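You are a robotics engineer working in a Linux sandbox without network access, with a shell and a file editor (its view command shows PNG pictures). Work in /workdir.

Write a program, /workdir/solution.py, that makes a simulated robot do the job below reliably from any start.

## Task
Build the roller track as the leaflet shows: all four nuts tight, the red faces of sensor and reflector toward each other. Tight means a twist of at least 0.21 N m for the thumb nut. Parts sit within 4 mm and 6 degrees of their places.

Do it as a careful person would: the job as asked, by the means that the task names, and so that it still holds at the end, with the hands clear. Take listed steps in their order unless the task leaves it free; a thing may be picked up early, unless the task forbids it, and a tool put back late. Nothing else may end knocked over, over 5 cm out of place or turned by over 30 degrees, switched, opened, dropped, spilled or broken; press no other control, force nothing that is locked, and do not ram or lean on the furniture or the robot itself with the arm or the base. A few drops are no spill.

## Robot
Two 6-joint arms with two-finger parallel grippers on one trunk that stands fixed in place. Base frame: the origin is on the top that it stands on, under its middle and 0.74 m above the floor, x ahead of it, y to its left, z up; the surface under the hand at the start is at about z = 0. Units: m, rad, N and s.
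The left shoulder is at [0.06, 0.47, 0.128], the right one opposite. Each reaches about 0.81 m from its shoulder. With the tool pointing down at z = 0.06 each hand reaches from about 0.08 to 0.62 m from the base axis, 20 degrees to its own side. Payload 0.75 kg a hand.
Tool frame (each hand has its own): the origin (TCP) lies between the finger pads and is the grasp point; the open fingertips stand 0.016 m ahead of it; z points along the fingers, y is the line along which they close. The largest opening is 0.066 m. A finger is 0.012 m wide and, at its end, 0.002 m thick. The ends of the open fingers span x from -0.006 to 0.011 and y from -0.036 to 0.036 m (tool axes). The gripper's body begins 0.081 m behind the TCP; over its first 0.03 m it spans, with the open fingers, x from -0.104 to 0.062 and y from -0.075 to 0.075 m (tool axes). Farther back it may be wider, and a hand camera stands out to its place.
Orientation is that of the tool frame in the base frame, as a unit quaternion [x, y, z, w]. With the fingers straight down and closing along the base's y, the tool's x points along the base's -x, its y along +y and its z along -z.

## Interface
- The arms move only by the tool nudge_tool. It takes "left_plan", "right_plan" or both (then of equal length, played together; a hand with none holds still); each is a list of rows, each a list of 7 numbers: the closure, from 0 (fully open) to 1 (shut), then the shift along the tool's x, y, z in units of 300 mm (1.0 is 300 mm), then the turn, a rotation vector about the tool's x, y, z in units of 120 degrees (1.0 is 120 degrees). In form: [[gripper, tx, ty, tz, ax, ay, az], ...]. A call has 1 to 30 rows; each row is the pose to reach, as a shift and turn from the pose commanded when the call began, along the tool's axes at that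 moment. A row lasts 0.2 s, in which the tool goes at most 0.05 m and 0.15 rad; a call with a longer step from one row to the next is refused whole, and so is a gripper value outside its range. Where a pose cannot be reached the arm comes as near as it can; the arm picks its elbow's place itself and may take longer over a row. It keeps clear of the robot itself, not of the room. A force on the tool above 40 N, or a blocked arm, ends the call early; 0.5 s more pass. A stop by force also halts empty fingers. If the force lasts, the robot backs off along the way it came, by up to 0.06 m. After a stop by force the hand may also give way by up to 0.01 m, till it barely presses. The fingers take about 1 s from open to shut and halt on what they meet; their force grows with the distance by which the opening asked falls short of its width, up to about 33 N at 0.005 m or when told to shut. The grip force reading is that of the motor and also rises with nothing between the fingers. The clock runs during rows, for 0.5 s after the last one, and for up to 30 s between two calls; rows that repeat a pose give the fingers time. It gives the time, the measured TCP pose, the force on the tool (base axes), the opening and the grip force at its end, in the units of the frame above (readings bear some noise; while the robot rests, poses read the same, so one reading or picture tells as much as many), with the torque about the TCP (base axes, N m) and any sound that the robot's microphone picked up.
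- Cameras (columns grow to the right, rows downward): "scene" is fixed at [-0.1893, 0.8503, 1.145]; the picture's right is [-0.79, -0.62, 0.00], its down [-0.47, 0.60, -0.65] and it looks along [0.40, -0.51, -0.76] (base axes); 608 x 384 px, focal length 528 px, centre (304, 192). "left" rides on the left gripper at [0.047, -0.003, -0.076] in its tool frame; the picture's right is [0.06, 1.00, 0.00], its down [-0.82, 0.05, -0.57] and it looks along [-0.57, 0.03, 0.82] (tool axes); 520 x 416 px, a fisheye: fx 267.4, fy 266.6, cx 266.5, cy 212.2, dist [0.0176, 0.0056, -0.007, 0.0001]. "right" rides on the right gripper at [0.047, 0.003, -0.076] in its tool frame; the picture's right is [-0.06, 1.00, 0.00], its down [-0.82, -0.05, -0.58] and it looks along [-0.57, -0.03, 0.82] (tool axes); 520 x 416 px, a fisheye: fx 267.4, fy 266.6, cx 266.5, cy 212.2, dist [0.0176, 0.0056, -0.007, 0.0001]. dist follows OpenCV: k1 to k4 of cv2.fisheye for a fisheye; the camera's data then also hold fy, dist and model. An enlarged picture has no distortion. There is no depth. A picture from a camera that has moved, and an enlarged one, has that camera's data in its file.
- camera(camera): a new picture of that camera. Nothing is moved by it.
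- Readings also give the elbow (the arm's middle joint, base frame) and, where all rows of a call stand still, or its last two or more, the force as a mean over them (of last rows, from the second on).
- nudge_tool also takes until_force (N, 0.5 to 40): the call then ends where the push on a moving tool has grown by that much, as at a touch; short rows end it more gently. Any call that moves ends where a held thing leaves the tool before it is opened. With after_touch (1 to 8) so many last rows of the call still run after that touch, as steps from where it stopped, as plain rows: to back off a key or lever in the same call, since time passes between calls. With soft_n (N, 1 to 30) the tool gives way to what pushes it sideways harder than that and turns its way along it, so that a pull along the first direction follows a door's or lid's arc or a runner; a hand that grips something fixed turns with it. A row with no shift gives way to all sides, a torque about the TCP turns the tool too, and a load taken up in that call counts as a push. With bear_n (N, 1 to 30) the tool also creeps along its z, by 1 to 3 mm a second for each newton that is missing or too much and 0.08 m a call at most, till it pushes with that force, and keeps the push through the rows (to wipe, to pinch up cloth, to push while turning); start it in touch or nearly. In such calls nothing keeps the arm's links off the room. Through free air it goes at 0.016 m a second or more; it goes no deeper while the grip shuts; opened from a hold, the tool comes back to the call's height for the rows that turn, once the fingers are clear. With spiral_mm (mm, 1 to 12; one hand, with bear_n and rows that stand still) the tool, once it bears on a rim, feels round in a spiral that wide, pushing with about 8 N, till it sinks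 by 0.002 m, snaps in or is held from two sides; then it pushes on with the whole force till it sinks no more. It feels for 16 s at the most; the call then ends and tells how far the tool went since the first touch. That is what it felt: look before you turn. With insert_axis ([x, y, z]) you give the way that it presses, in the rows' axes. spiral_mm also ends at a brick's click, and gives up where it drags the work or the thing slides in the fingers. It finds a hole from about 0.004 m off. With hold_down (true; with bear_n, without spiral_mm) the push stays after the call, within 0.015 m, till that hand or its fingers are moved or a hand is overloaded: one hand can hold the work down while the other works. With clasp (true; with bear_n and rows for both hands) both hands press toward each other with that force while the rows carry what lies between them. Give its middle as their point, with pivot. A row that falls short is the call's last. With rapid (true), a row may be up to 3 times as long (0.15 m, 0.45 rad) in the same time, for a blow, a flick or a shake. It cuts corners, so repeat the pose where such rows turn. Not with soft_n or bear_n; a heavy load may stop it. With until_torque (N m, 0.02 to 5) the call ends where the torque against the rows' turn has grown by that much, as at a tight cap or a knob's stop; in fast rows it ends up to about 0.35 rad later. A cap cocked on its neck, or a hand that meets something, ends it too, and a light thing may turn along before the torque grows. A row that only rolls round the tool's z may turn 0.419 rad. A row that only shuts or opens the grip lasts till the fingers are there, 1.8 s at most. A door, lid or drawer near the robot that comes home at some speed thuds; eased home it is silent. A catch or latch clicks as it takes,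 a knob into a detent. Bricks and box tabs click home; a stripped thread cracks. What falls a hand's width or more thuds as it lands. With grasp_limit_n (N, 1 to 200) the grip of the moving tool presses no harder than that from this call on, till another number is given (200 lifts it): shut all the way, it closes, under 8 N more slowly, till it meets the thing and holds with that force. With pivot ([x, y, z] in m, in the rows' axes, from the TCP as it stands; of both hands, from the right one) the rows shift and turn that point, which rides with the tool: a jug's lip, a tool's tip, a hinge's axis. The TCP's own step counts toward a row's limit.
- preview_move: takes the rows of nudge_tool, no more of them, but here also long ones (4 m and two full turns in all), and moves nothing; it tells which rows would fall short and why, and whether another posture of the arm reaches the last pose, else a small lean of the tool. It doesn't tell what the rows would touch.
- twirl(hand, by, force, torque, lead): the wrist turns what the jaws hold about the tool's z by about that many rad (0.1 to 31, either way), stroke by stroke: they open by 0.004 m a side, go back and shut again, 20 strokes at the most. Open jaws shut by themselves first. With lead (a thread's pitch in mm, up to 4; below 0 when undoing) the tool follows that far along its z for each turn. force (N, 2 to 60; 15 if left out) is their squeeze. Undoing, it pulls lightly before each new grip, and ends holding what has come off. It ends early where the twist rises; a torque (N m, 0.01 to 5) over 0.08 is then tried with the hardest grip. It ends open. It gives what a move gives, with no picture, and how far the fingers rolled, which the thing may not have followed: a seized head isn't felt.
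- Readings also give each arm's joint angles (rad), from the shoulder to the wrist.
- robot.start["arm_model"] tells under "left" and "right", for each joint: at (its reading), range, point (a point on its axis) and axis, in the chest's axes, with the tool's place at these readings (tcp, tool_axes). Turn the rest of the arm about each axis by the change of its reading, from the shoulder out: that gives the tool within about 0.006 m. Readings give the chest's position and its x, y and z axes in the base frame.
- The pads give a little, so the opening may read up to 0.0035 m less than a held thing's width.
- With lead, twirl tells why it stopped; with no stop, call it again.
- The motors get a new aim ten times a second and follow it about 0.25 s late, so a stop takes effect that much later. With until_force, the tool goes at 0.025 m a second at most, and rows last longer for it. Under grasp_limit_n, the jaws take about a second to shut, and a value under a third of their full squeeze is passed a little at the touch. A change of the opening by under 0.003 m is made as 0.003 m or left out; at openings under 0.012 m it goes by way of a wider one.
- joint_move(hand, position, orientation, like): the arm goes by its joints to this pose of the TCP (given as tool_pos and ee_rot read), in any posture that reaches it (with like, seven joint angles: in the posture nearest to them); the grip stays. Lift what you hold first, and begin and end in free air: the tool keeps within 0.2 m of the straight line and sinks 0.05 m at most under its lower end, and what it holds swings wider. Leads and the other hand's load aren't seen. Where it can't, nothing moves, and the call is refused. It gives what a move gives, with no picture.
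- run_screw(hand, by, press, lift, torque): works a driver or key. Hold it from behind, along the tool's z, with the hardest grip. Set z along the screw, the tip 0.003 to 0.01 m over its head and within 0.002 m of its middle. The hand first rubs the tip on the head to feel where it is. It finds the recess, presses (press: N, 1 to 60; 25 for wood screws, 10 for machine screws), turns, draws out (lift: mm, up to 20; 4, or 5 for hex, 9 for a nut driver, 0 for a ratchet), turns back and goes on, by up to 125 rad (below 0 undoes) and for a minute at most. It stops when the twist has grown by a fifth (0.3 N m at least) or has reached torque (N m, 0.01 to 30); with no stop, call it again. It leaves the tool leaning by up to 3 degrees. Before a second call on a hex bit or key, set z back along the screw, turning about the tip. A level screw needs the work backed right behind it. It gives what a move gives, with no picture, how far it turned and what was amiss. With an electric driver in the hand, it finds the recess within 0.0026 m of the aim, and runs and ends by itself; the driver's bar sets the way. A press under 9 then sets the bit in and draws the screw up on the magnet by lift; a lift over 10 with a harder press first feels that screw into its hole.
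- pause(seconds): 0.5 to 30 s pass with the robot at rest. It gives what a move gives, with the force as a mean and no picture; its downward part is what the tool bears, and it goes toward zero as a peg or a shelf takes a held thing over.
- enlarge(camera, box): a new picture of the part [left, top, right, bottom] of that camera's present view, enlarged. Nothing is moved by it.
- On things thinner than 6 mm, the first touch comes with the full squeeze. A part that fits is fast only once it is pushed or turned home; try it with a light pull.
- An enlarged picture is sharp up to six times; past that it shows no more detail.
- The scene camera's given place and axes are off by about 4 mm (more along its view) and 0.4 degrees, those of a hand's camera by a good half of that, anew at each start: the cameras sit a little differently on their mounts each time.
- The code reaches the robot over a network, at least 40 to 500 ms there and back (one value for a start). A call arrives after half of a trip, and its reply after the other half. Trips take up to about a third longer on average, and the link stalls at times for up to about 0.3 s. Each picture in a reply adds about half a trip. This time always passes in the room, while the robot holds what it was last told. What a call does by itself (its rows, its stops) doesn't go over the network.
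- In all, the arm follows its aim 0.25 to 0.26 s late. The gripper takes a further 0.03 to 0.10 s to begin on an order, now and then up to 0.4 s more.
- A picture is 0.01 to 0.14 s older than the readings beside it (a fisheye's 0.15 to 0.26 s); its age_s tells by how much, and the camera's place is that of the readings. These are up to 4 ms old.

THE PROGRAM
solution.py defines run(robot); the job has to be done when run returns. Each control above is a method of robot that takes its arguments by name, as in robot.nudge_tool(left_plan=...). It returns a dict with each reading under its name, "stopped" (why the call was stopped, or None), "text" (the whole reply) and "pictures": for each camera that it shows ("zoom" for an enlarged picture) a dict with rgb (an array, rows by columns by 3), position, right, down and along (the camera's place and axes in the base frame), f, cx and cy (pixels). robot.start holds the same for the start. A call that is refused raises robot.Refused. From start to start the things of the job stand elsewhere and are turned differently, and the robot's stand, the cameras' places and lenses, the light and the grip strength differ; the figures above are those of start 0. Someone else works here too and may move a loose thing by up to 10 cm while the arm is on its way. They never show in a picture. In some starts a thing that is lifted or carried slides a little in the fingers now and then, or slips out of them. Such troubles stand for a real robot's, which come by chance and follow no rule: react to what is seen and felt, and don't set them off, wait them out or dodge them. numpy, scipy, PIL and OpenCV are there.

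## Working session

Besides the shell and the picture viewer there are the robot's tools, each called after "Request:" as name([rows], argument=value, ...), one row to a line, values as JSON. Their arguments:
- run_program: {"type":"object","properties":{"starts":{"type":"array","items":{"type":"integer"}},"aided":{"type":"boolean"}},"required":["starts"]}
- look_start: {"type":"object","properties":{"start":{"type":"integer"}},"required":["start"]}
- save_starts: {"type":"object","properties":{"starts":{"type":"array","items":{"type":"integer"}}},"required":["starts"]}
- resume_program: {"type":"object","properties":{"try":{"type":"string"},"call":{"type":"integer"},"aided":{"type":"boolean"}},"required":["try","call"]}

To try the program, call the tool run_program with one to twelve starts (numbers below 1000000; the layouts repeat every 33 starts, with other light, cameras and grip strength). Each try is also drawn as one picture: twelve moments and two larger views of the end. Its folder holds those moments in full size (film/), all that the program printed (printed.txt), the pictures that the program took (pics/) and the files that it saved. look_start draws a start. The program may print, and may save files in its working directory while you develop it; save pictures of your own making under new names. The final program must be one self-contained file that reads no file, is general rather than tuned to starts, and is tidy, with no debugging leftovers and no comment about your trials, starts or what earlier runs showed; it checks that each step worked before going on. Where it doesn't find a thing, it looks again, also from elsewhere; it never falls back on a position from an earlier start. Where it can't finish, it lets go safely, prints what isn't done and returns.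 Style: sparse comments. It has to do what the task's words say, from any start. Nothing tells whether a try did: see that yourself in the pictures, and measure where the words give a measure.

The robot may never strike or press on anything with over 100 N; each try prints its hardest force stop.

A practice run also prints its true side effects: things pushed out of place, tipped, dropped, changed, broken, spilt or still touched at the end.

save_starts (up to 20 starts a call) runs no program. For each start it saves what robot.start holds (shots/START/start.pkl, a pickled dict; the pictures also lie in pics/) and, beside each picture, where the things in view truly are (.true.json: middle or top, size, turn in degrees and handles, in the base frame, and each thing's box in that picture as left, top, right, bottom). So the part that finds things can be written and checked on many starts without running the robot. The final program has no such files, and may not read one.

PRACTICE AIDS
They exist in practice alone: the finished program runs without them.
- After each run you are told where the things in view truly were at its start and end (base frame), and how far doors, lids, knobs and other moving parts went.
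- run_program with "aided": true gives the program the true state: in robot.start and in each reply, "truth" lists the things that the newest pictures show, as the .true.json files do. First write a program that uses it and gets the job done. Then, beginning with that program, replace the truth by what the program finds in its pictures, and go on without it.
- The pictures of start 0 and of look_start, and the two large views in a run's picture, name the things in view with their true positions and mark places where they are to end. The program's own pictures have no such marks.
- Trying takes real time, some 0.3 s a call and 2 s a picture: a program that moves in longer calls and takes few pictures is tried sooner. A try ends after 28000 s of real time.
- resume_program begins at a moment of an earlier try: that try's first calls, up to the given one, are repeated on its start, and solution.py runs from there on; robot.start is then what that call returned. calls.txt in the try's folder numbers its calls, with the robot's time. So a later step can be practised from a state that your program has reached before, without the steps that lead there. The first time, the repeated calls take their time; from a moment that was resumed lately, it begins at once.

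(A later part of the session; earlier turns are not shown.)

```bash
cd /workdir; ls runs/004_start3 runs/004_start3/pics; head -c 1500 runs/004_start3/printed.txt; cat runs/004_start3/calls.txt; cat > mont.py <<'E'
import sys,cv2,numpy as np
# usage: mont.py out cols scale files...
out,cols,sc=sys.argv[1],int(sys.argv[2]),float(sys.argv[3])
ims=[cv2.imread(f) for f in sys.argv[4:]]
h=max(i.shape[0] for i in ims); w=max(i.shape[1] for i in ims)
rows=(len(ims)+cols-1)//cols
M=np.zeros((rows*h,cols*w,3),np.uint8)
for k,(i,f) in enumerate(zip(ims,sys.argv[4:])):
    i=i.copy()
    cv2.putText(i,f.split('/')[-1][:-4],(3,12),0,0.45,(0,255,255),1)
    M[k//cols*h:k//cols*h+i.shape[0],k%cols*w:k%cols*w+i.shape[1]]=i
cv2.imwrite(out,cv2.resize(M,None,fx=sc,fy=sc,interpolation=cv2.INTER_CUBIC if sc>1 else cv2.INTER_AREA))
E
python3 mont.py v/a.png 3 1 runs/004_start3/pics/*zoom*.png
```

```text
runs/004_start3:
calls.txt
film
film.png
pics
printed.txt
solution.py

runs/004_start3/pics:
000_left.json
000_left.png
000_right.json
000_right.png
000_scene.json
000_scene.png
001_zoom.json
001_zoom.png
002_zoom.json
002_zoom.png
003_zoom.json
003_zoom.png
004_zoom.json
004_zoom.png
005_zoom.json
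005_zoom.png
006_zoom.json
006_zoom.png
['Refused', 'start']
{'truth': [{'name': 'slotted rail', 'centre': [0.22, -0.011, 0.02], 'size': [0.28, 0.018, 0.04], 'yaw': 94.0, 'tilt': 0, 'foot_top_z': [0.0, 0.04]}, {'name': 'guide strip', 'centre': [0.38, 0.249, 0.008], 'size': [0.28, 0.018, 0.016], 'yaw': 0.0, 'tilt': 0, 'foot_top_z': [0.0, 0.016]}, {'name': 'slotted rail', 'centre': [0.38, 0.197, 0.02], 'size': [0.28, 0.018, 0.04], 'yaw': 0.0, 'tilt': 0, 'foot_top_z': [0.0, 0.04]}, {'name': 'guide strip', 'centre': [0.38, 0.301, 0.008], 'size': [0.28, 0.018, 0.016], 'yaw': 0.0, 'tilt': 0, 'foot_top_z': [0.0, 0.016]}, {'name': 'plain roller', 'centre': [0.351, -0.343, 0.02], 'size': [0.028, 0.188, 0.028], 'yaw': -52.0, 'tilt': 56, 'foot_top_z': [0.0, 0.039]}, {'name': 'plain roller', 'centre': [0.299, -0.593, 0.017], 'size': [0.028, 0.188, 0.028], 'yaw': -32.0, 'tilt': 10, 'foot_top_z': [-0.003, 0.037]}, {'name': 'plain roller', 'centre': [0.339, -0.156, 0.026], 'size': [0.028, 0.188, 0.028], 'yaw': -39.0, 'tilt': 0, 'foot_top_z': [0.012, 0.04]}, {'name': 'brake roller', 'centre': [0.542, -0.522, 0.014], 'size': [0.028, 0.188, 0.028], 'yaw': -172.0, 'tilt': 0, 'foot_top_z': [0.0, 0.028]}, {'name': 'plain roller', 'centre': [0.333, -0.428, 0.024], 'size': [0.028, 0.188, 0.028], 'yaw': -90.0, 'tilt': 0, 'foot_top_z': [0.01, 0.038]}, {'name': 'light sensor', 'centre': [0.471, 0.16, 0.038], 'size': [0.034, 0.022, 0.075], 'yaw': -18.0, 'tilt': 0, 'foot_top_z': [0.0, 0.075]}, {'name': 'reflector', 'centre': [0.37, 0.339, 0.01 0.2 s enlarge
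2 0.6 s enlarge
3 0.9 s enlarge
4 1.3 s enlarge
5 1.7 s enlarge
6 2.1 s enlarge
```

View /workdir/v/a.png

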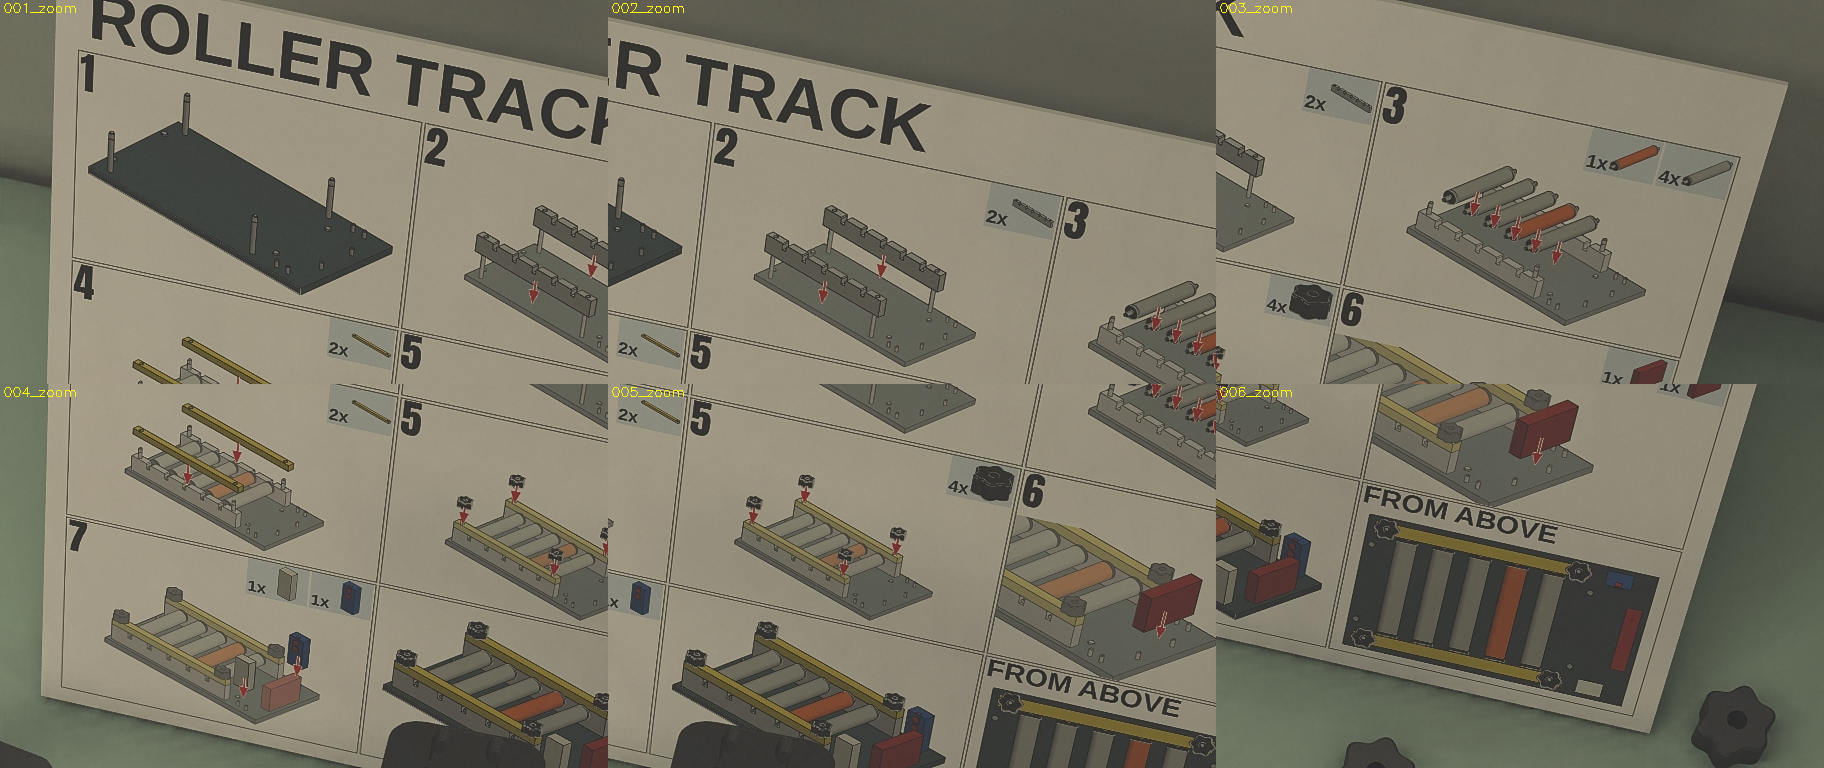

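```bash
cd /workdir; cat > lay.py <<'E'
import json,pickle,numpy as np,cv2,glob
def truth(s):
    out=[]
    for c in ('scene','left','right'):
        for t in json.load(open(f'shots/{s}/pics/000_{c}.true.json'))['things']:
            if not any(t['name']==o['name'] and t['centre']==o['centre'] for o in out): out.append(t)
    return out
if __name__=='__main__':
  col={'slotted rail':(200,200,200),'guide strip':(0,220,220),'plain roller':(150,150,150),'brake roller':(0,120,255),'light sensor':(255,100,0),'reflector':(255,255,255),'end stop':(0,0,255),'thumb nut':(255,0,255),'roller cradle':(80,80,80)}
  tiles=[];names=set()
  for s in range(32):
    d=pickle.load(open(f'shots/{s}/start.pkl','rb'))
    p=d['pictures']['scene']
    S=230
    W,H=int(1.9*S),int(0.9*S)
    ys=0.95-np.arange(W)/S; xs=0.8-np.arange(H)/S
    X,Y=np.meshgrid(xs,ys,indexing='ij')
    P=np.stack([X,Y,0*X+0.005],-1)-p['position']
    u=p['f']*(P@p['right'])/(P@p['along'])+p['cx']; v=p['f']*(P@p['down'])/(P@p['along'])+p['cy']
    im=cv2.remap(p['rgb'][...,::-1].copy(),u.astype('f'),v.astype('f'),cv2.INTER_LINEAR)
    T=truth(s)
    for t in T:
        names.add(t['name'])
        c=np.array(t['centre'][:2]);a=np.radians(t['yaw']);R=np.array([[np.cos(a),-np.sin(a)],[np.sin(a),np.cos(a)]])
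        q=np.array([[1,1],[1,-1],[-1,-1],[-1,1]])*np.array(t['size'][:2])/2@R.T+c
        cv2.polylines(im,[np.int32(np.stack([(0.95-q[:,1])*S,(0.8-q[:,0])*S],1))],True,col.get(t['name'],(0,255,0)),1)
    for y in (.47,-.47): cv2.circle(im,(int((0.95-y)*S),int((0.8-.06)*S)),int(.58*S),(0,255,0),1)
    cv2.putText(im,f'{s} n{len(T)}',(3,14),0,0.5,(0,255,255),1)
    tiles.append(im)
    print(s,np.round(p['position'],2),d['left_tool_pos'],d['right_tool_pos'])
  print(names)
  for k in range(2):
    cv2.imwrite(f'v/lay{k}.png',np.vstack([np.hstack(tiles[16*k+4*r:16*k+4*r+4]) for r in range(4)]))
E
python3 lay.py
```

```text
0 [-0.19  0.85  1.14] [0.297, 0.1923, 0.2849] [0.3318, -0.1197, 0.2426]
1 [-0.34  0.72  1.08] [0.3481, 0.0576, 0.2423] [0.2859, -0.2077, 0.2866]
2 [-0.09  0.09  1.49] [0.2975, 0.1917, 0.2649] [0.2769, -0.0817, 0.2688]
3 [ 0.01 -0.19  1.24] [0.3389, 0.0966, 0.2422] [0.2676, -0.1107, 0.2882]
4 [-0.22 -0.12  1.53] [0.3216, 0.1449, 0.2432] [0.2782, -0.0786, 0.2721]
5 [-0.17 -0.12  1.53] [0.288, 0.0187, 0.2421] [0.4352, -0.3882, 0.2437]
6 [-0.05  0.8   0.34] [0.3337, 0.1132, 0.2425] [0.2933, -0.1976, 0.3101]
7 [-0.16 -0.39  1.55] [0.3002, 0.4706, 0.3245] [0.2947, -0.385, 0.335]
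8 [-0.31  1.17  0.52] [0.3037, 0.1807, 0.27] [0.3359, -0.1066, 0.2424]
9 [-0.34  0.56  0.79] [0.3968, 0.4707, 0.282] [0.3222, -0.3352, 0.288]
10 [-0.16 -0.18  1.51] [0.2887, 0.0128, 0.2421] [0.3412, -0.2412, 0.2438]
11 [-0.18 -0.22  1.49] [0.3459, 0.0682, 0.2418] [0.3378, -0.2457, 0.2443]
12 [-0.02  0.54  0.94] [0.3198, 0.1495, 0.2694] [0.3278, -0.1304, 0.243]
13 [-0.38  1.08  1.42] [0.3245, 0.1385, 0.2433] [0.3243, -0.1382, 0.2434]
14 [-0.13  0.85  1.13] [0.3381, 0.1004, 0.2423] [0.3267, -0.1337, 0.243]
15 [ 0.03 -0.1   1.19] [0.2831, 0.2126, 0.3121] [0.345, -0.0733, 0.2423]
16 [0.01 0.5  0.98] [0.2773, 0.0801, 0.2889] [0.3136, -0.1625, 0.2805]
17 [0.05 0.71 0.9 ] [0.3516, 0.2262, 0.2436] [0.3471, -0.065, 0.242]
18 [-0.26  0.85  1.03] [0.3108, 0.1673, 0.2436] [0.3326, -0.1178, 0.2427]
19 [-0.38  1.09  1.26] [0.2793, 0.0708, 0.2779] [0.3127, -0.1642, 0.2431]
20 [-0.12 -0.11  1.53] [0.3129, 0.1633, 0.2435] [0.3457, -0.0729, 0.2418]
21 [ 0.02 -0.37  1.19] [0.2875, 0.024, 0.2421] [0.3025, -0.2891, 0.3313]
22 [-0.14 -0.13  1.48] [0.3012, 0.1853, 0.2438] [0.3304, -0.1235, 0.2431]
23 [-0.17 -0.04  1.58] [0.34, 0.0924, 0.2426] [0.3146, -0.1604, 0.2435]
24 [-0.11  1.25  0.66] [0.3166, 0.1566, 0.2434] [0.3393, -0.0969, 0.2424]
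25 [ 0.03 -0.03  1.16] [0.3444, 0.0747, 0.2426] [0.3271, -0.2603, 0.2716]
26 [-0.01 -0.3   1.18] [0.3078, 0.1733, 0.2666] [0.3434, -0.081, 0.2421]
27 [ 0.01 -0.27  1.23] [0.3388, 0.0967, 0.2421] [0.3282, -0.1297, 0.2725]
28 [0.07 0.04 1.17] [0.3151, 0.2759, 0.2855] [0.2875, -0.0286, 0.2421]
29 [ 0.02 -0.41  1.14] [0.3003, 0.1866, 0.2748] [0.3326, -0.117, 0.2435]
30 [-0.65  0.78  0.96] [0.3469, 0.0598, 0.2423] [0.3113, -0.1655, 0.2436]
31 [-0.1  -0.13  1.51] [0.3064, 0.1753, 0.2435] [0.3476, -0.0625, 0.2421]
{'brake roller', 'roller cradle', 'guide strip', 'thumb nut', 'reflector', 'plain roller', 'light sensor', 'leaflet', 'slotted rail', 'end stop'}
```

View /workdir/v/lay0.png

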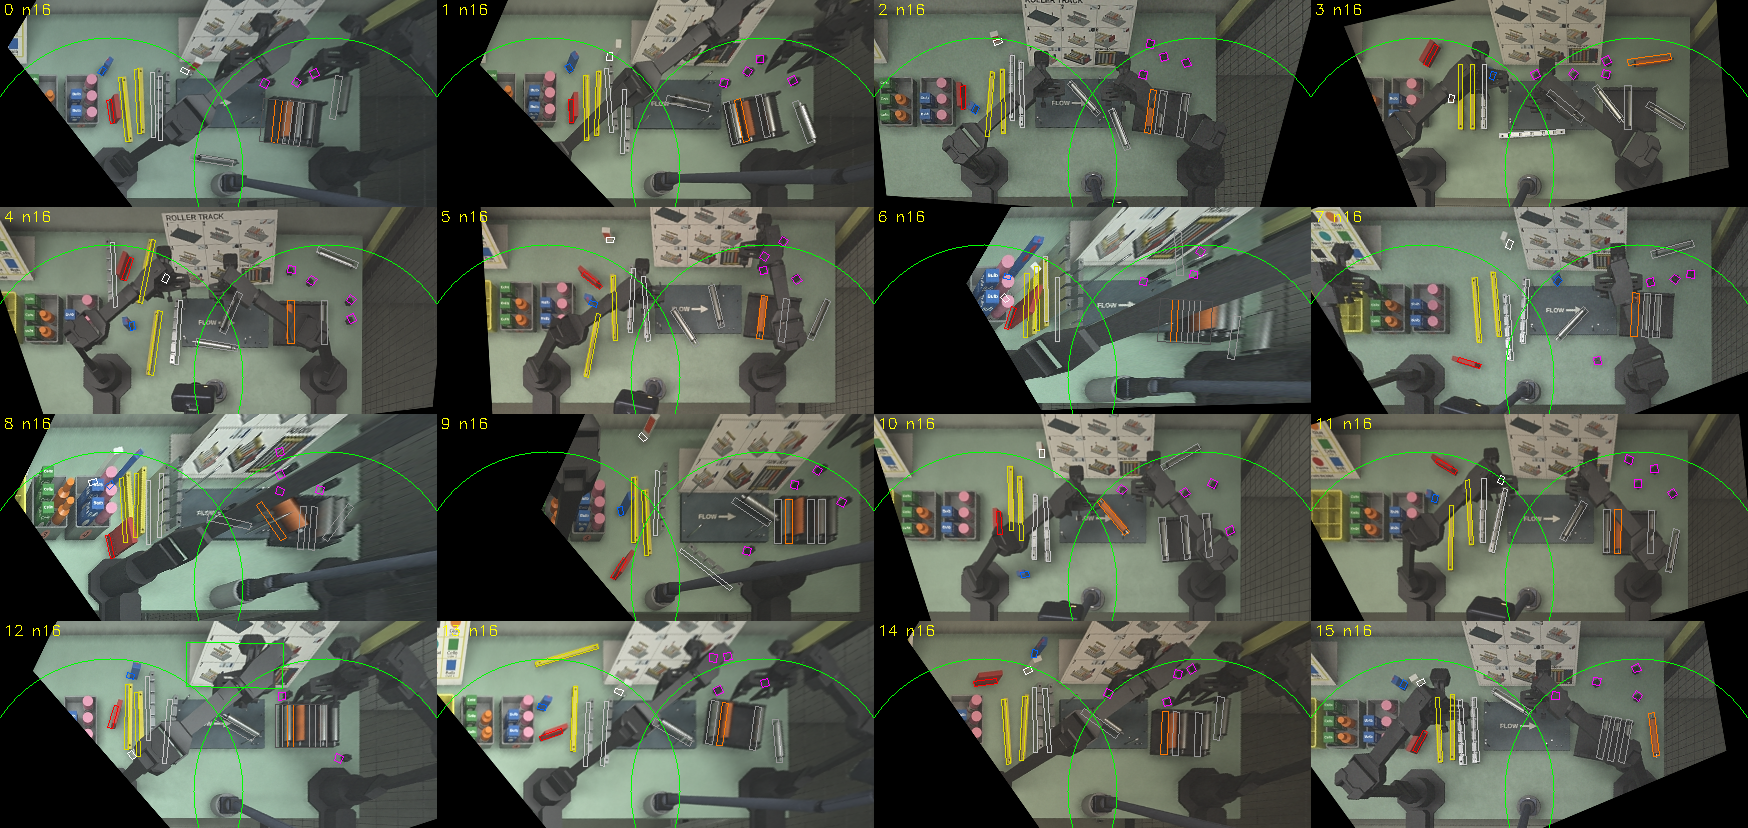

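View /workdir/v/lay1.png

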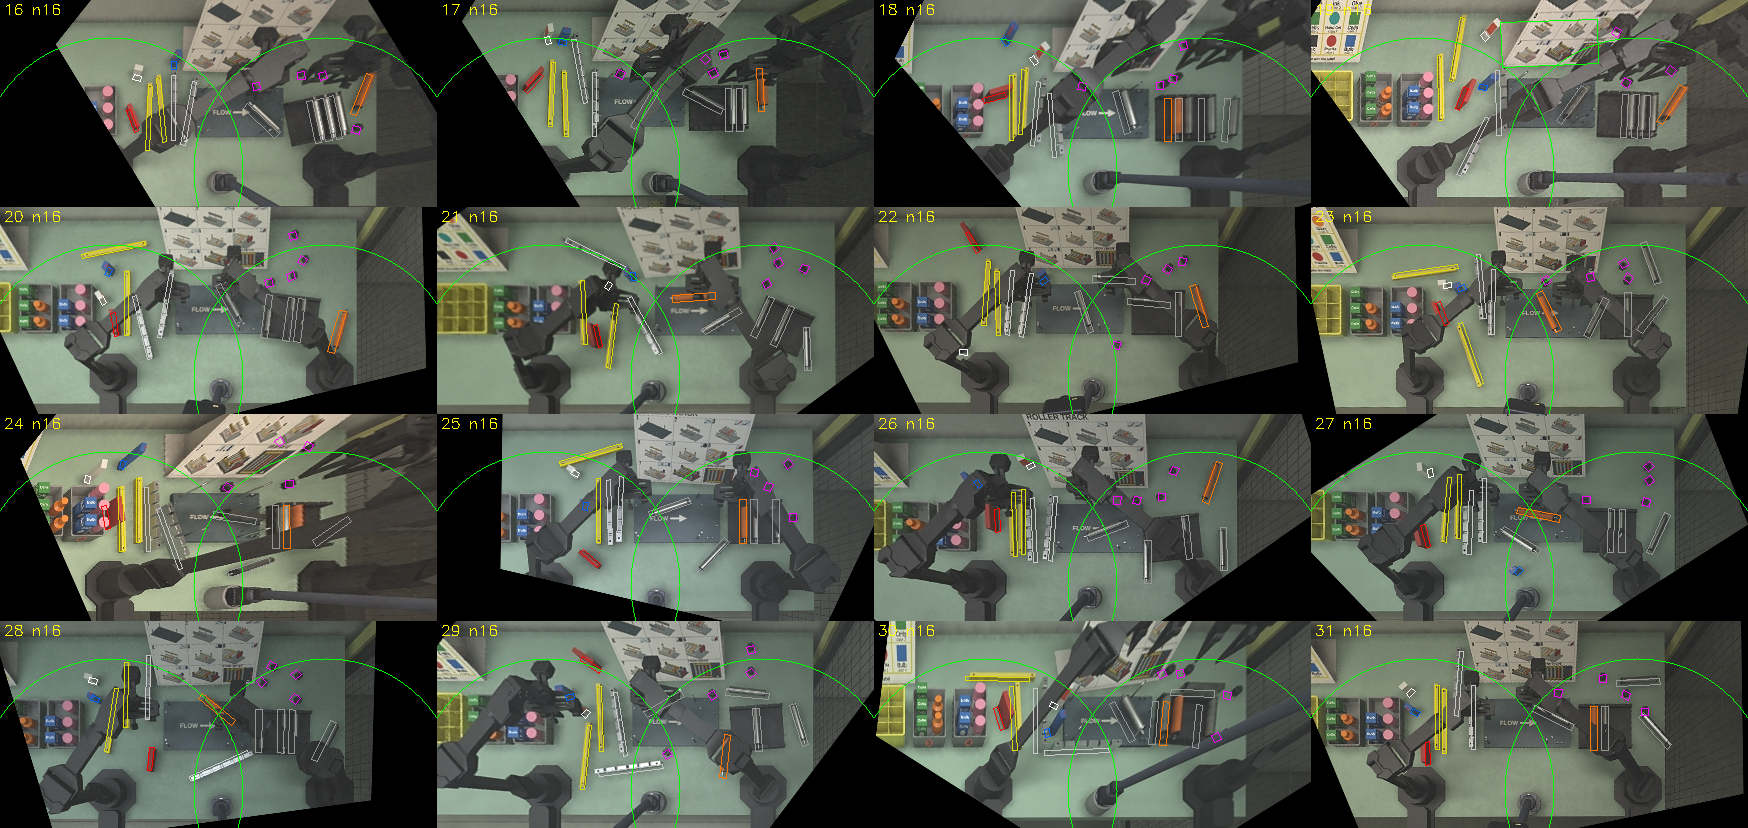

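```bash
cd /workdir
cat > solution.py <<'E'
import numpy as np, cv2, pickle, time
from scipy.spatial.transform import Rotation as Rot
LOG=[]
def call(robot,name,**k):
    r=getattr(robot,name)(**k)
    LOG.append((name,k,{a:(b if a!='pictures' else {c:{x:y for x,y in p.items() if x!='rgb'} for c,p in b.items()}) for a,b in r.items()}))
    return r
def down(yaw,pitch=0):
    return Rot.from_euler('z',yaw,degrees=True)*Rot.from_quat([0,1,0,0])*Rot.from_euler('y',pitch,degrees=True)
def run(robot):
    def jm(h,p,R):
        try:
            r=call(robot,'joint_move',hand=h,position=list(p),orientation=list(R.as_quat()))
        except robot.Refused as e:
            print('refused',e); return
        print(h,p,r['time_s'],r[h+'_tool_pos'],np.round((R.inv()*Rot.from_quat(r[h+'_ee_rot'])).as_rotvec(degrees=True),2),r[h+'_joint angles'],r[h+'_contact_force'],r['stopped'],list(r['pictures']))
        return r
    r=jm('left',[0.3,0.47,0.25],down(0))
    print(r['text'])
    jm('right',[0.3,-0.47,0.25],down(0))
    call(robot,'camera',camera='scene')
    call(robot,'enlarge',camera='scene',box=[200,120,400,270])
    for b in ([200,130,305,196],[200,180,305,246],[290,150,395,216],[290,200,395,266]):
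        call(robot,'enlarge',camera='scene',box=b)
    r=call(robot,'nudge_tool',right_plan=[[0,0,0.1*i,0,0,0,0] for i in range(1,6)])
    print(r['text'],list(r['pictures']))
    r=call(robot,'preview_move',right_plan=[[0,0,2,0,0,0,0]])
    print(r['text'],list(r['pictures']))
    for p,yaw in (([0.25,-0.2,0.15],0),([0.3,-0.15,0.15],90),([0.25,-0.1,0.12],45),([0.3,-0.3,0.12],90)):
        jm('right',p,down(yaw))
        r=call(robot,'camera',camera='right')
        r=call(robot,'enlarge',camera='right',box=[130,0,390,208])
        print(r['text'])
    pickle.dump(LOG,open('log.pkl','wb'))
E
```

```text
(no output)
```

Request:
run_program(starts=[3])

```text
start 3: the program ran to its end; ended at 19 s after 22 calls; force stops 0; side effects: none; picture: runs/005_start3/film.png
truly, at the start (base frame, m): slotted rail middle [0.22, -0.011, 0.02], turned 94.0 degrees; guide strip middle [0.38, 0.249, 0.008], turned 0.0 degrees; slotted rail middle [0.38, 0.197, 0.02], turned 0.0 degrees; guide strip middle [0.38, 0.301, 0.008], turned 0.0 degrees; plain roller middle [0.351, -0.343, 0.02], turned -52.0 degrees; plain roller middle [0.299, -0.593, 0.017], turned -32.0 degrees; plain roller middle [0.339, -0.156, 0.026], turned -39.0 degrees; brake roller middle [0.542, -0.522, 0.014], turned -172.0 degrees; plain roller middle [0.333, -0.428, 0.024], turned -90.0 degrees; light sensor middle [0.471, 0.16, 0.038], turned -18.0 degrees; reflector middle [0.37, 0.339, 0.038], turned 178.0 degrees; end stop middle [0.559, 0.429, 0.031], turned 61.0 degrees; thumb nut middle [0.477, -0.027, 0.009], turned 25.0 degrees; thumb nut middle [0.479, -0.331, 0.009], turned -15.0 degrees; thumb nut middle [0.478, -0.19, 0.009], turned 53.0 degrees; thumb nut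 middle [0.537, -0.334, 0.009], turned -66.0 degrees
truly, at the end (base frame, m): slotted rail middle [0.22, -0.011, 0.02], turned 94.0 degrees; guide strip middle [0.38, 0.249, 0.008], turned 0.0 degrees; slotted rail middle [0.38, 0.197, 0.02], turned 0.0 degrees; guide strip middle [0.38, 0.301, 0.008], turned 0.0 degrees; plain roller middle [0.351, -0.343, 0.02], turned -52.0 degrees; plain roller middle [0.299, -0.593, 0.017], turned -32.0 degrees; plain roller middle [0.339, -0.156, 0.026], turned -39.0 degrees; brake roller middle [0.542, -0.522, 0.014], turned -172.0 degrees; plain roller middle [0.333, -0.428, 0.024], turned -90.0 degrees; light sensor middle [0.471, 0.16, 0.038], turned -18.0 degrees; reflector middle [0.37, 0.339, 0.038], turned 178.0 degrees; end stop middle [0.559, 0.429, 0.031], turned 61.0 degrees; thumb nut middle [0.477, -0.027, 0.009], turned 25.0 degrees; thumb nut middle [0.479, -0.331, 0.009], turned -15.0 degrees; thumb nut middle [0.478, -0.19, 0.009], turned 53.0 degrees; thumb nut middle [0.537, -0.334, 0.009], turned -66.0 degrees
-0.008]
left_contact_force: [7.4, -0.5, 5.9]
left_moment: [0.1, 0.26, 0.04]
left_opening: 0.066
left_gripper_force: 0.0
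left_joint angles: [0.002, -0.377, 0.0, 1.89, -0.002, 1.646, 0.0]
left_elbow: [0.0049, 0.47, 0.429]
right_tool_pos: [0.2675, -0.1106, 0.2882]
right_ee_rot: [-0.002, 1.0, -0.007, -0.005]
right_contact_force: [0.9, 3.9, 2.4]
right_moment: [-0.09, -0.16, -0.06]
right_opening: 0.066
right_gripper_force: 0.0
right_joint angles: [1.047, 0.244, 0.0, 1.045, 0.002, 1.869, 1.042]
right_elbow: [0.1251, -0.3568, 0.405]
chest position: [-0.0, 0.0, 0.128]
chest axes: [[1.0, 0.0001, 0.0], [-0.0001, 1.0, 0.0], [0.0, 0.0, 1.0]]
right [0.3, -0.47, 0.25] 4.1 [0.3014, -0.4693, 0.2467] [ 0.11  0.8  -0.23] [0.003, -0.377, 0.0, 1.89, -0.002, 1.644, 0.0] [8.1, 0.0, 6.8] None []
time_s: 8.3
left_tool_pos: [0.3003, 0.4699, 0.2458]
left_ee_rot: [0.0, 1.0, 0.001, -0.009]
left_contact_force: [6.1, -0.2, 3.3]
left_moment: [0.1, 0.18, 0.04]
left_opening: 0.066
left_gripper_force: 0.0
left_joint angles: [0.002, -0.379, 0.0, 1.894, -0.002, 1.644, 0.0]
left_elbow: [0.0038, 0.4699, 0.4289]
right_tool_pos: [0.2965, -0.3233, 0.2433]
right_ee_rot: [-0.001, 1.0, -0.006, -0.008]
right_contact_force: [-6.5, -4.7, -4.2]
right_moment: [-0.23, 0.16, 0.01]
right_opening: 0.066
right_gripper_force: 0.1
right_joint angles: [0.557, -0.253, 0.0, 1.791, -0.002, 1.623, 0.553]
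right_elbow: [0.0449, -0.479, 0.4331]
right joints allow a turn about the tool's z of: [2.443, -3.491]
chest position: [-0.0, 0.0, 0.128]
chest axes: [[1.0, 0.0, 0.0], [0.0, 1.0, 0.0], [0.0, 0.0, 1.0]] []
right hand would fall short: row 1 (row 1: the arm is stretched; short by 0.294 m and 0.0 rad; no clear posture reaches the last pose from here) []
right [0.25, -0.2, 0.15] 9.9 [0.2503, -0.2009, 0.1493] [ 0.23  0.11 -0.11] [0.955, -0.059, 0.0, 1.906, 0.0, 1.299, 0.953] [0.8, 0.6, 5.1] None []
1.42 times; it has an f, cx and cy of its own
right [0.3, -0.15, 0.15] 12.8 [0.2968, -0.1539, 0.1437] [-0.57  0.89 -0.  ] [0.929, 0.162, 0.0, 1.648, -0.002, 1.351, -0.642] [-6.6, -7.1, -1.4] None []
1.42 times; it has an f, cx and cy of its own
right [0.25, -0.1, 0.12] 15.3 [0.2487, -0.1037, 0.1141] [ 0.37  0.9  -0.28] [1.096, 0.243, 0.0, 1.637, -0.002, 1.281, 0.305] [-2.3, -4.8, 0.5] None []
1.42 times; it has an f, cx and cy of its own
right [0.3, -0.3, 0.12] 17.9 [0.2993, -0.299, 0.1153] [-0.97  0.81 -0.16] [0.621, -0.122, 0.0, 2.1, -0.002, 1.187, -0.951] [8.7, 7.0, 0.9] None []
1.42 times; it has an f, cx and cy of its own
```

```bash
cd /workdir; d=$(ls -d runs/* | tail -1); ls $d $d/pics | head -60; cat $d/printed.txt $d/calls.txt
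```

```text
runs/005_start3:
calls.txt
film
film.png
log.pkl
pics
printed.txt
solution.py

runs/005_start3/pics:
000_left.json
000_left.png
000_right.json
000_right.png
000_scene.json
000_scene.png
003_scene.json
003_scene.png
004_zoom.json
004_zoom.png
005_zoom.json
005_zoom.png
006_zoom.json
006_zoom.png
007_zoom.json
007_zoom.png
008_zoom.json
008_zoom.png
013_right.json
013_right.png
014_zoom.json
014_zoom.png
016_right.json
016_right.png
017_zoom.json
017_zoom.png
020_right.json
020_right.png
021_zoom.json
021_zoom.png
023_right.json
023_right.png
024_zoom.json
024_zoom.png
left [0.3, 0.47, 0.25] 2.0 [0.3011, 0.4699, 0.2468] [-0.11  0.92  0.  ] [0.002, -0.377, 0.0, 1.89, -0.002, 1.646, 0.0] [7.4, -0.5, 5.9] None []
time_s: 2.0
left_tool_pos: [0.3011, 0.4699, 0.2468]
left_ee_rot: [0.0, 1.0, 0.001, -0.008]
left_contact_force: [7.4, -0.5, 5.9]
left_moment: [0.1, 0.26, 0.04]
left_opening: 0.066
left_gripper_force: 0.0
left_joint angles: [0.002, -0.377, 0.0, 1.89, -0.002, 1.646, 0.0]
left_elbow: [0.0049, 0.47, 0.429]
right_tool_pos: [0.2675, -0.1106, 0.2882]
right_ee_rot: [-0.002, 1.0, -0.007, -0.005]
right_contact_force: [0.9, 3.9, 2.4]
right_moment: [-0.09, -0.16, -0.06]
right_opening: 0.066
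right_gripper_force: 0.0
right_joint angles: [1.047, 0.244, 0.0, 1.045, 0.002, 1.869, 1.042]
right_elbow: [0.1251, -0.3568, 0.405]
chest position: [-0.0, 0.0, 0.128]
chest axes: [[1.0, 0.0001, 0.0], [-0.0001, 1.0, 0.0], [0.0, 0.0, 1.0]]
right [0.3, -0.47, 0.25] 4.1 [0.3014, -0.4693, 0.2467] [ 0.11  0.8  -0.23] [0.003, -0.377, 0.0, 1.89, -0.002, 1.644, 0.0] [8.1, 0.0, 6.8] None []
time_s: 8.3
left_tool_pos: [0.3003, 0.4699, 0.2458]
left_ee_rot: [0.0, 1.0, 0.001, -0.009]
left_contact_force: [6.1, -0.2, 3.3]
left_moment: [0.1, 0.18, 0.04]
left_opening: 0.066
left_gripper_force: 0.0
left_joint angles: [0.002, -0.379, 0.0, 1.894, -0.002, 1.644, 0.0]
left_elbow: [0.0038, 0.4699, 0.4289]
right_tool_pos: [0.2965, -0.3233, 0.2433]
right_ee_rot: [-0.001, 1.0, -0.006, -0.008]
right_contact_force: [-6.5, -4.7, -4.2]
right_moment: [-0.23, 0.16, 0.01]
right_opening: 0.066
right_gripper_force: 0.1
right_joint angles: [0.557, -0.253, 0.0, 1.791, -0.002, 1.623, 0.553]
right_elbow: [0.0449, -0.479, 0.4331]
right joints allow a turn about the tool's z of: [2.443, -3.491]
chest position: [-0.0, 0.0, 0.128]
chest axes: [[1.0, 0.0, 0.0], [0.0, 1.0, 0.0], [0.0, 0.0, 1.0]] []
right hand would fall short: row 1 (row 1: the arm is stretched; short by 0.294 m and 0.0 rad; no clear posture reaches the last pose from here) []
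right [0.25, -0.2, 0.15] 9.9 [0.2503, -0.2009, 0.1493] [ 0.23  0.11 -0.11] [0.955, -0.059, 0.0, 1.906, 0.0, 1.299, 0.953] [0.8, 0.6, 5.1] None []
1.42 times; it has an f, cx and cy of its own
right [0.3, -0.15, 0.15] 12.8 [0.2968, -0.1539, 0.1437] [-0.57  0.89 -0.  ] [0.929, 0.162, 0.0, 1.648, -0.002, 1.351, -0.642] [-6.6, -7.1, -1.4] None []
1.42 times; it has an f, cx and cy of its own
right [0.25, -0.1, 0.12] 15.3 [0.2487, -0.1037, 0.1141] [ 0.37  0.9  -0.28] [1.096, 0.243, 0.0, 1.637, -0.002, 1.281, 0.305] [-2.3, -4.8, 0.5] None []
1.42 times; it has an f, cx and cy of its own
right [0.3, -0.3, 0.12] 17.9 [0.2993, -0.299, 0.1153] [-0.97  0.81 -0.16] [0.621, -0.122, 0.0, 2.1, -0.002, 1.187, -0.951] [8.7, 7.0, 0.9] None []
1.42 times; it has an f, cx and cy of its own
1 2.0 s joint_move
2 4.1 s joint_move
3 4.4 s camera
4 4.8 s enlarge
5 5.2 s enlarge
6 5.6 s enlarge
7 6.0 s enlarge
8 6.4 s enlarge
9 8.3 s nudge_tool
10 8.5 s preview_move
11 9.9 s joint_move
12 10.2 s camera
13 10.5 s enlarge
14 12.8 s joint_move
15 13.1 s camera
16 13.5 s enlarge
17 15.3 s joint_move
18 15.5 s camera
19 15.9 s enlarge
20 17.9 s joint_move
21 18.2 s camera
22 18.6 s enlarge
```

```bash
cd /workdir; d=runs/005_start3/pics; python3 mont.py v/a.png 2 1.4 $d/00[5-8]_zoom.png; python3 mont.py v/b.png 4 0.9 $d/0[12]*_right.png $d/0[12]*_zoom.png; cat $d/014_zoom.json $d/013_right.json
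```

```text
{"position": [0.204, -0.1983, 0.2247], "right": [0.0585, 0.9983, -0.0044], "down": [0.8168, -0.0454, 0.5751], "along": [0.5739, -0.0373, -0.8181], "f": 380.1, "cx": 275.8, "cy": 478.1, "age_s": 0.203}{"position": [0.204, -0.1983, 0.2248], "right": [0.0585, 0.9983, -0.0042], "down": [0.8167, -0.0455, 0.5752], "along": [0.574, -0.0371, -0.818], "f": 267.4, "cx": 266.5, "cy": 212.2, "fy": 266.6, "dist": [0.0176, 0.0056, -0.007, 0.0001], "model": "fisheye", "age_s": 0.199}
```

View /workdir/v/a.png

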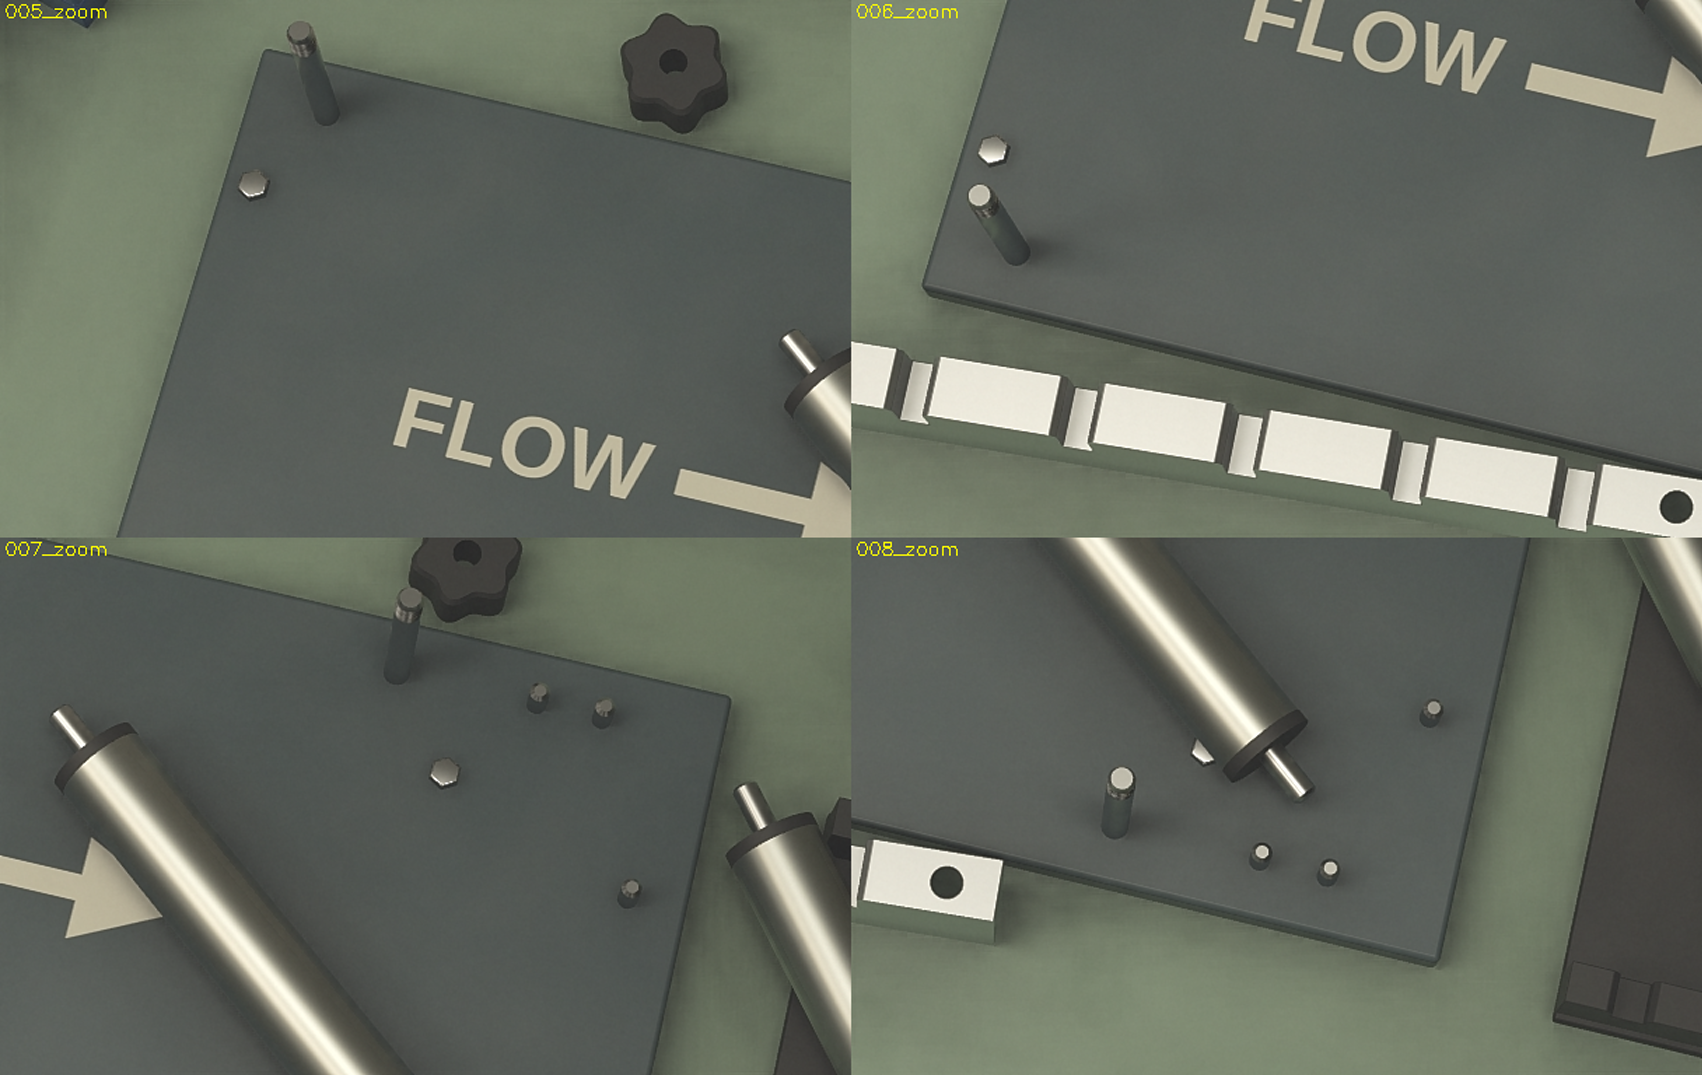

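View /workdir/v/b.png

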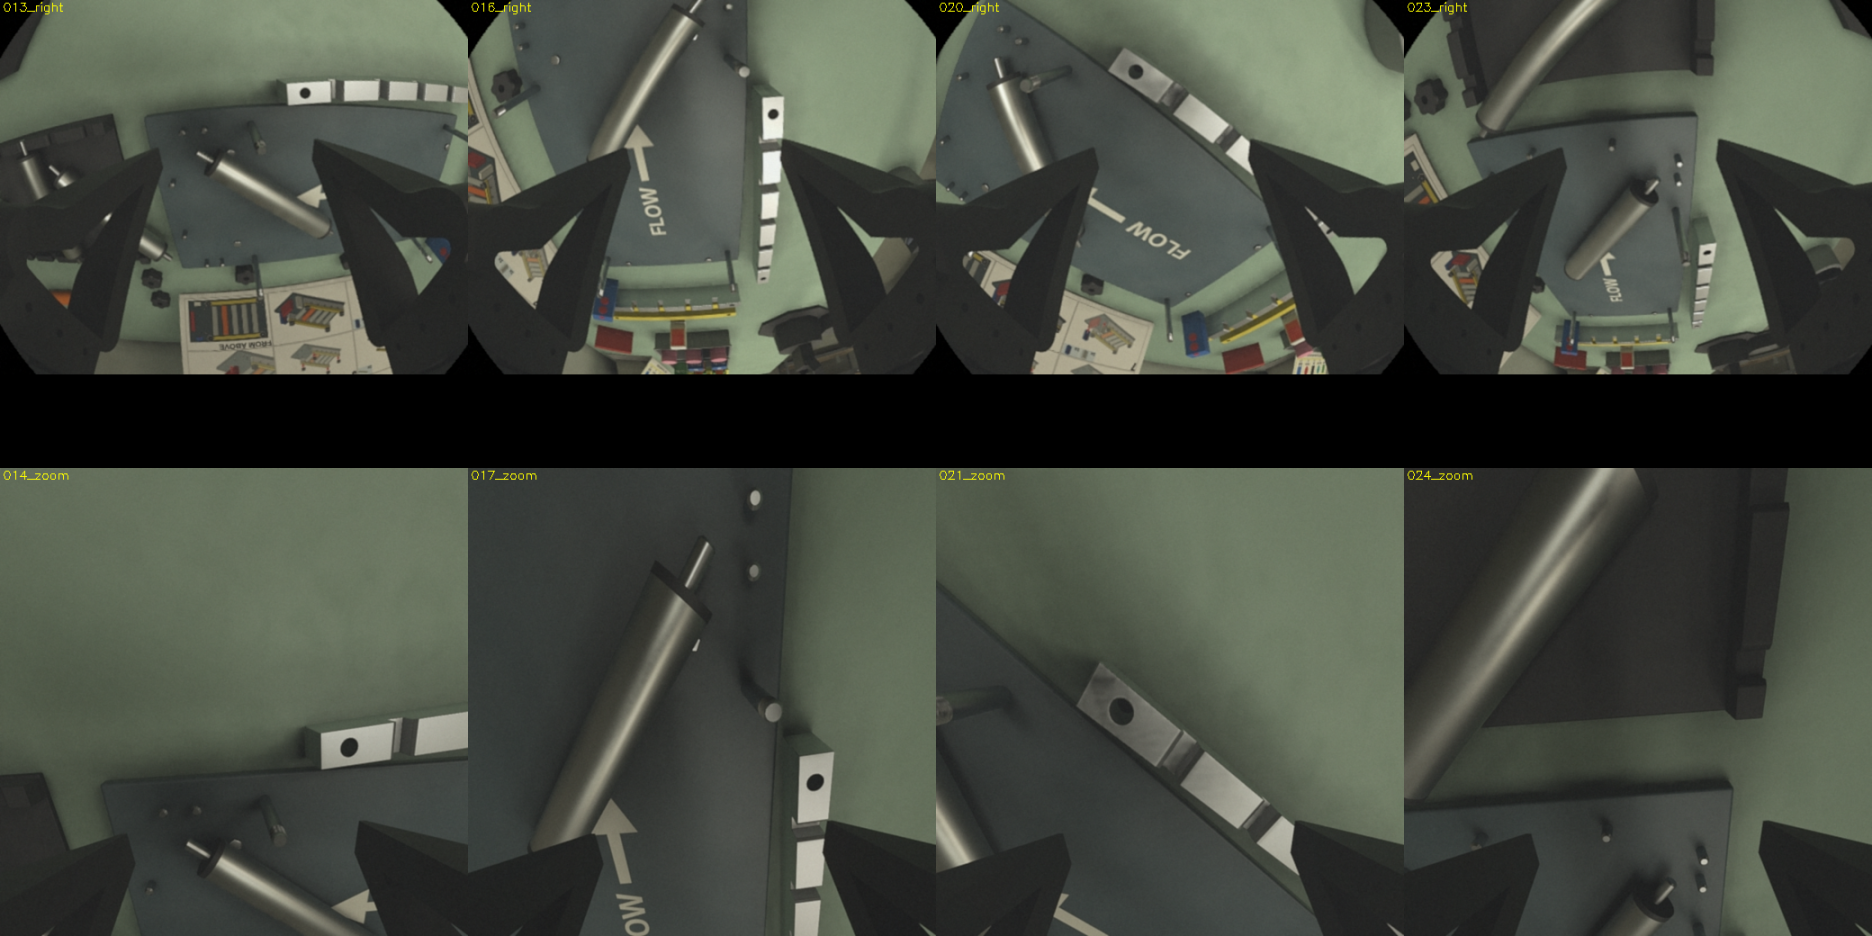

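```bash
cd /workdir; cat > dev.py <<'E'
import json,cv2,numpy as np,glob,pickle
def loadpic(f):
    f=f[:-4] if f.endswith('.png') else f
    p=json.load(open(f+'.json'))
    for k in ('position','right','down','along','dist'):
        if k in p: p[k]=np.array(p[k])
    p['rgb']=cv2.imread(f+'.png')[...,::-1].copy()
    return p
def proj(p,P):
    Q=np.asarray(P)-p['position']; x,y,z=Q@p['right'],Q@p['down'],Q@p['along']
    if 'dist' in p:
        r=np.hypot(x,y)+1e-12; t=np.arctan2(r,z); k=p['dist']; t2=t*t
        d=t*(1+t2*(k[0]+t2*(k[1]+t2*(k[2]+t2*k[3]))))/r
        return np.stack([p['f']*x*d+p['cx'],p['fy']*y*d+p['cy']],-1)
    return np.stack([p['f']*x/z+p['cx'],p['f']*y/z+p['cy']],-1)
def ray(p,uv):
    uv=np.asarray(uv,float)
    x=(uv[...,0]-p['cx'])/p['f']; y=(uv[...,1]-p['cy'])/p.get('fy',p['f']); z=np.ones_like(x)
    if 'dist' in p:
        d=np.hypot(x,y)+1e-12; t=d.copy(); k=p['dist']
        for _ in range(8): t2=t*t; t=d/(1+t2*(k[0]+t2*(k[1]+t2*(k[2]+t2*k[3]))))
        x,y,z=x/d*np.sin(t),y/d*np.sin(t),np.cos(t)
    return x[...,None]*p['right']+y[...,None]*p['down']+z[...,None]*p['along']
def onz(p,uv,z):
    d=ray(p,uv); return p['position']+d*((z-p['position'][2])/d[...,2])[...,None]
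E
python3 - <<'E'
from dev import *
d='runs/005_start3/pics/'
P=[loadpic(d+f'00{i}_zoom') for i in (5,6,7,8)]
def m(u,v,z):
    k=int(u>851)+2*int(v>537.6)
    return np.round(onz(P[k],[(u+.5)/1.4-608*(k%2),(v+.5)/1.4-384*(k//2)],z)*1000,1)
for n,(u,v,z) in dict(cornerFL=(264,48,.012),cornerNL=(922,287,.012),cornerFR=(731,697,.012),cornerNR=(1439,960,.012),
  sFL=(326,113,.012),sNL=(1017,253,.012),sFR=(397,672,.012),sNR=(1115,826,.012),
  p1=(536,704,.012),p2=(602,719,.012),p3=(628,898,.012),p4=(1430,718,.012),p5=(1260,860,.012),p6=(1328,877,.012),
  h1=(253,183,.015),h2=(993,149,.015),h3=(444,771,.015),tip=(163,916,.012),hole=(947,882,.04),r1=(1003,860,.04),r2=(993,921,.04),
  a1=(941,357,.04),a2=(1060,376,.04),a3=(1105,383,.04),a4=(1226,402,.04),a5=(1270,410,.04),a6=(1391,430,.04),a7=(1436,438,.04),a8=(1557,457,.04),a9=(1603,464,.04),hole2=(1676,507,.04),nut=(673,61,.018),ax1=(62,710,.026),ax2=(1306,796,.026)).items():
    print(n,m(u,v,z))
for z in (0.07,0.08,.09): print(z,m(301,33,z),m(979,194,z),m(410,599,z),m(1121,778,z))
for z in (0.02,0.025,.03): print(z,m(539,690,z),m(604,706,z),m(631,887,z),m(1434,707,z),m(1262,852,z),m(1330,868,z))
E
```

```text
cornerFL [447.6  89.8  12. ]
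cornerNL [239.   91.6  12. ]
cornerFR [ 444.4 -284.    12. ]
cornerNR [ 236.1 -282.2   12. ]
sFL [431.4  65.8  12. ]
sNL [255.3  67.2  12. ]
sFR [ 429.3 -184.5   12. ]
sNR [ 253.1 -182.8   12. ]
p1 [ 428.9 -227.3   12. ]
p2 [ 428.8 -247.6   12. ]
p3 [ 375.8 -266.1   12. ]
p4 [ 305.4 -265.5   12. ]
p5 [ 252.9 -225.9   12. ]
p6 [ 252.5 -246.1   12. ]
h1 [403.5  80.8  15. ]
h2 [283.5  82.   15. ]
h3 [ 401.  -204.7   15. ]
tip [ 339.  -132.9   12. ]
hole [ 221.  -140.3   40. ]
r1 [ 230.8 -154.3   40. ]
r2 [ 213.2 -155.5   40. ]
a1 [215.3  74.1  40. ]
a2 [217.7  39.5  40. ]
a3 [218.6  26.5  40. ]
a4 [221.1  -8.5  40. ]
a5 [221.8 -21.3  40. ]
a6 [224.  -56.2  40. ]
a7 [224.7 -69.3  40. ]
a8 [ 227.2 -104.    40. ]
a9 [ 228.2 -117.2   40. ]
hole2 [ 220.9 -140.2   40. ]
nut [469.7 -34.1  18. ]
ax1 [390.2 -90.2  26. ]
ax2 [ 271.4 -234.5   26. ]
0.07 [433.8  67.   70. ] [257.7  69.8  70. ] [ 432.  -183.9   70. ] [ 255.2 -182.    70. ]
0.08 [430.2  64.7  80. ] [255.5  67.5  80. ] [ 428.3 -184.    80. ] [ 253.1 -182.1   80. ]
0.09 [426.6  62.5  90. ] [253.4  65.2  90. ] [ 424.7 -184.1   90. ] [ 251.  -182.2   90. ]
0.02 [ 430.7 -227.1   20. ] [ 430.2 -247.    20. ] [ 376.9 -265.8   20. ] [ 307.  -265.5   20. ] [ 253.8 -225.7   20. ] [ 253.6 -245.8   20. ]
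0.025 [ 429.  -226.9   25. ] [ 428.5 -246.8   25. ] [ 375.4 -265.5   25. ] [ 305.7 -265.2   25. ] [ 252.7 -225.6   25. ] [ 252.6 -245.5   25. ]
0.03 [ 427.2 -226.8   30. ] [ 426.7 -246.6   30. ] [ 373.9 -265.2   30. ] [ 304.5 -264.9   30. ] [ 251.7 -225.5   30. ] [ 251.6 -245.3   30. ]
```

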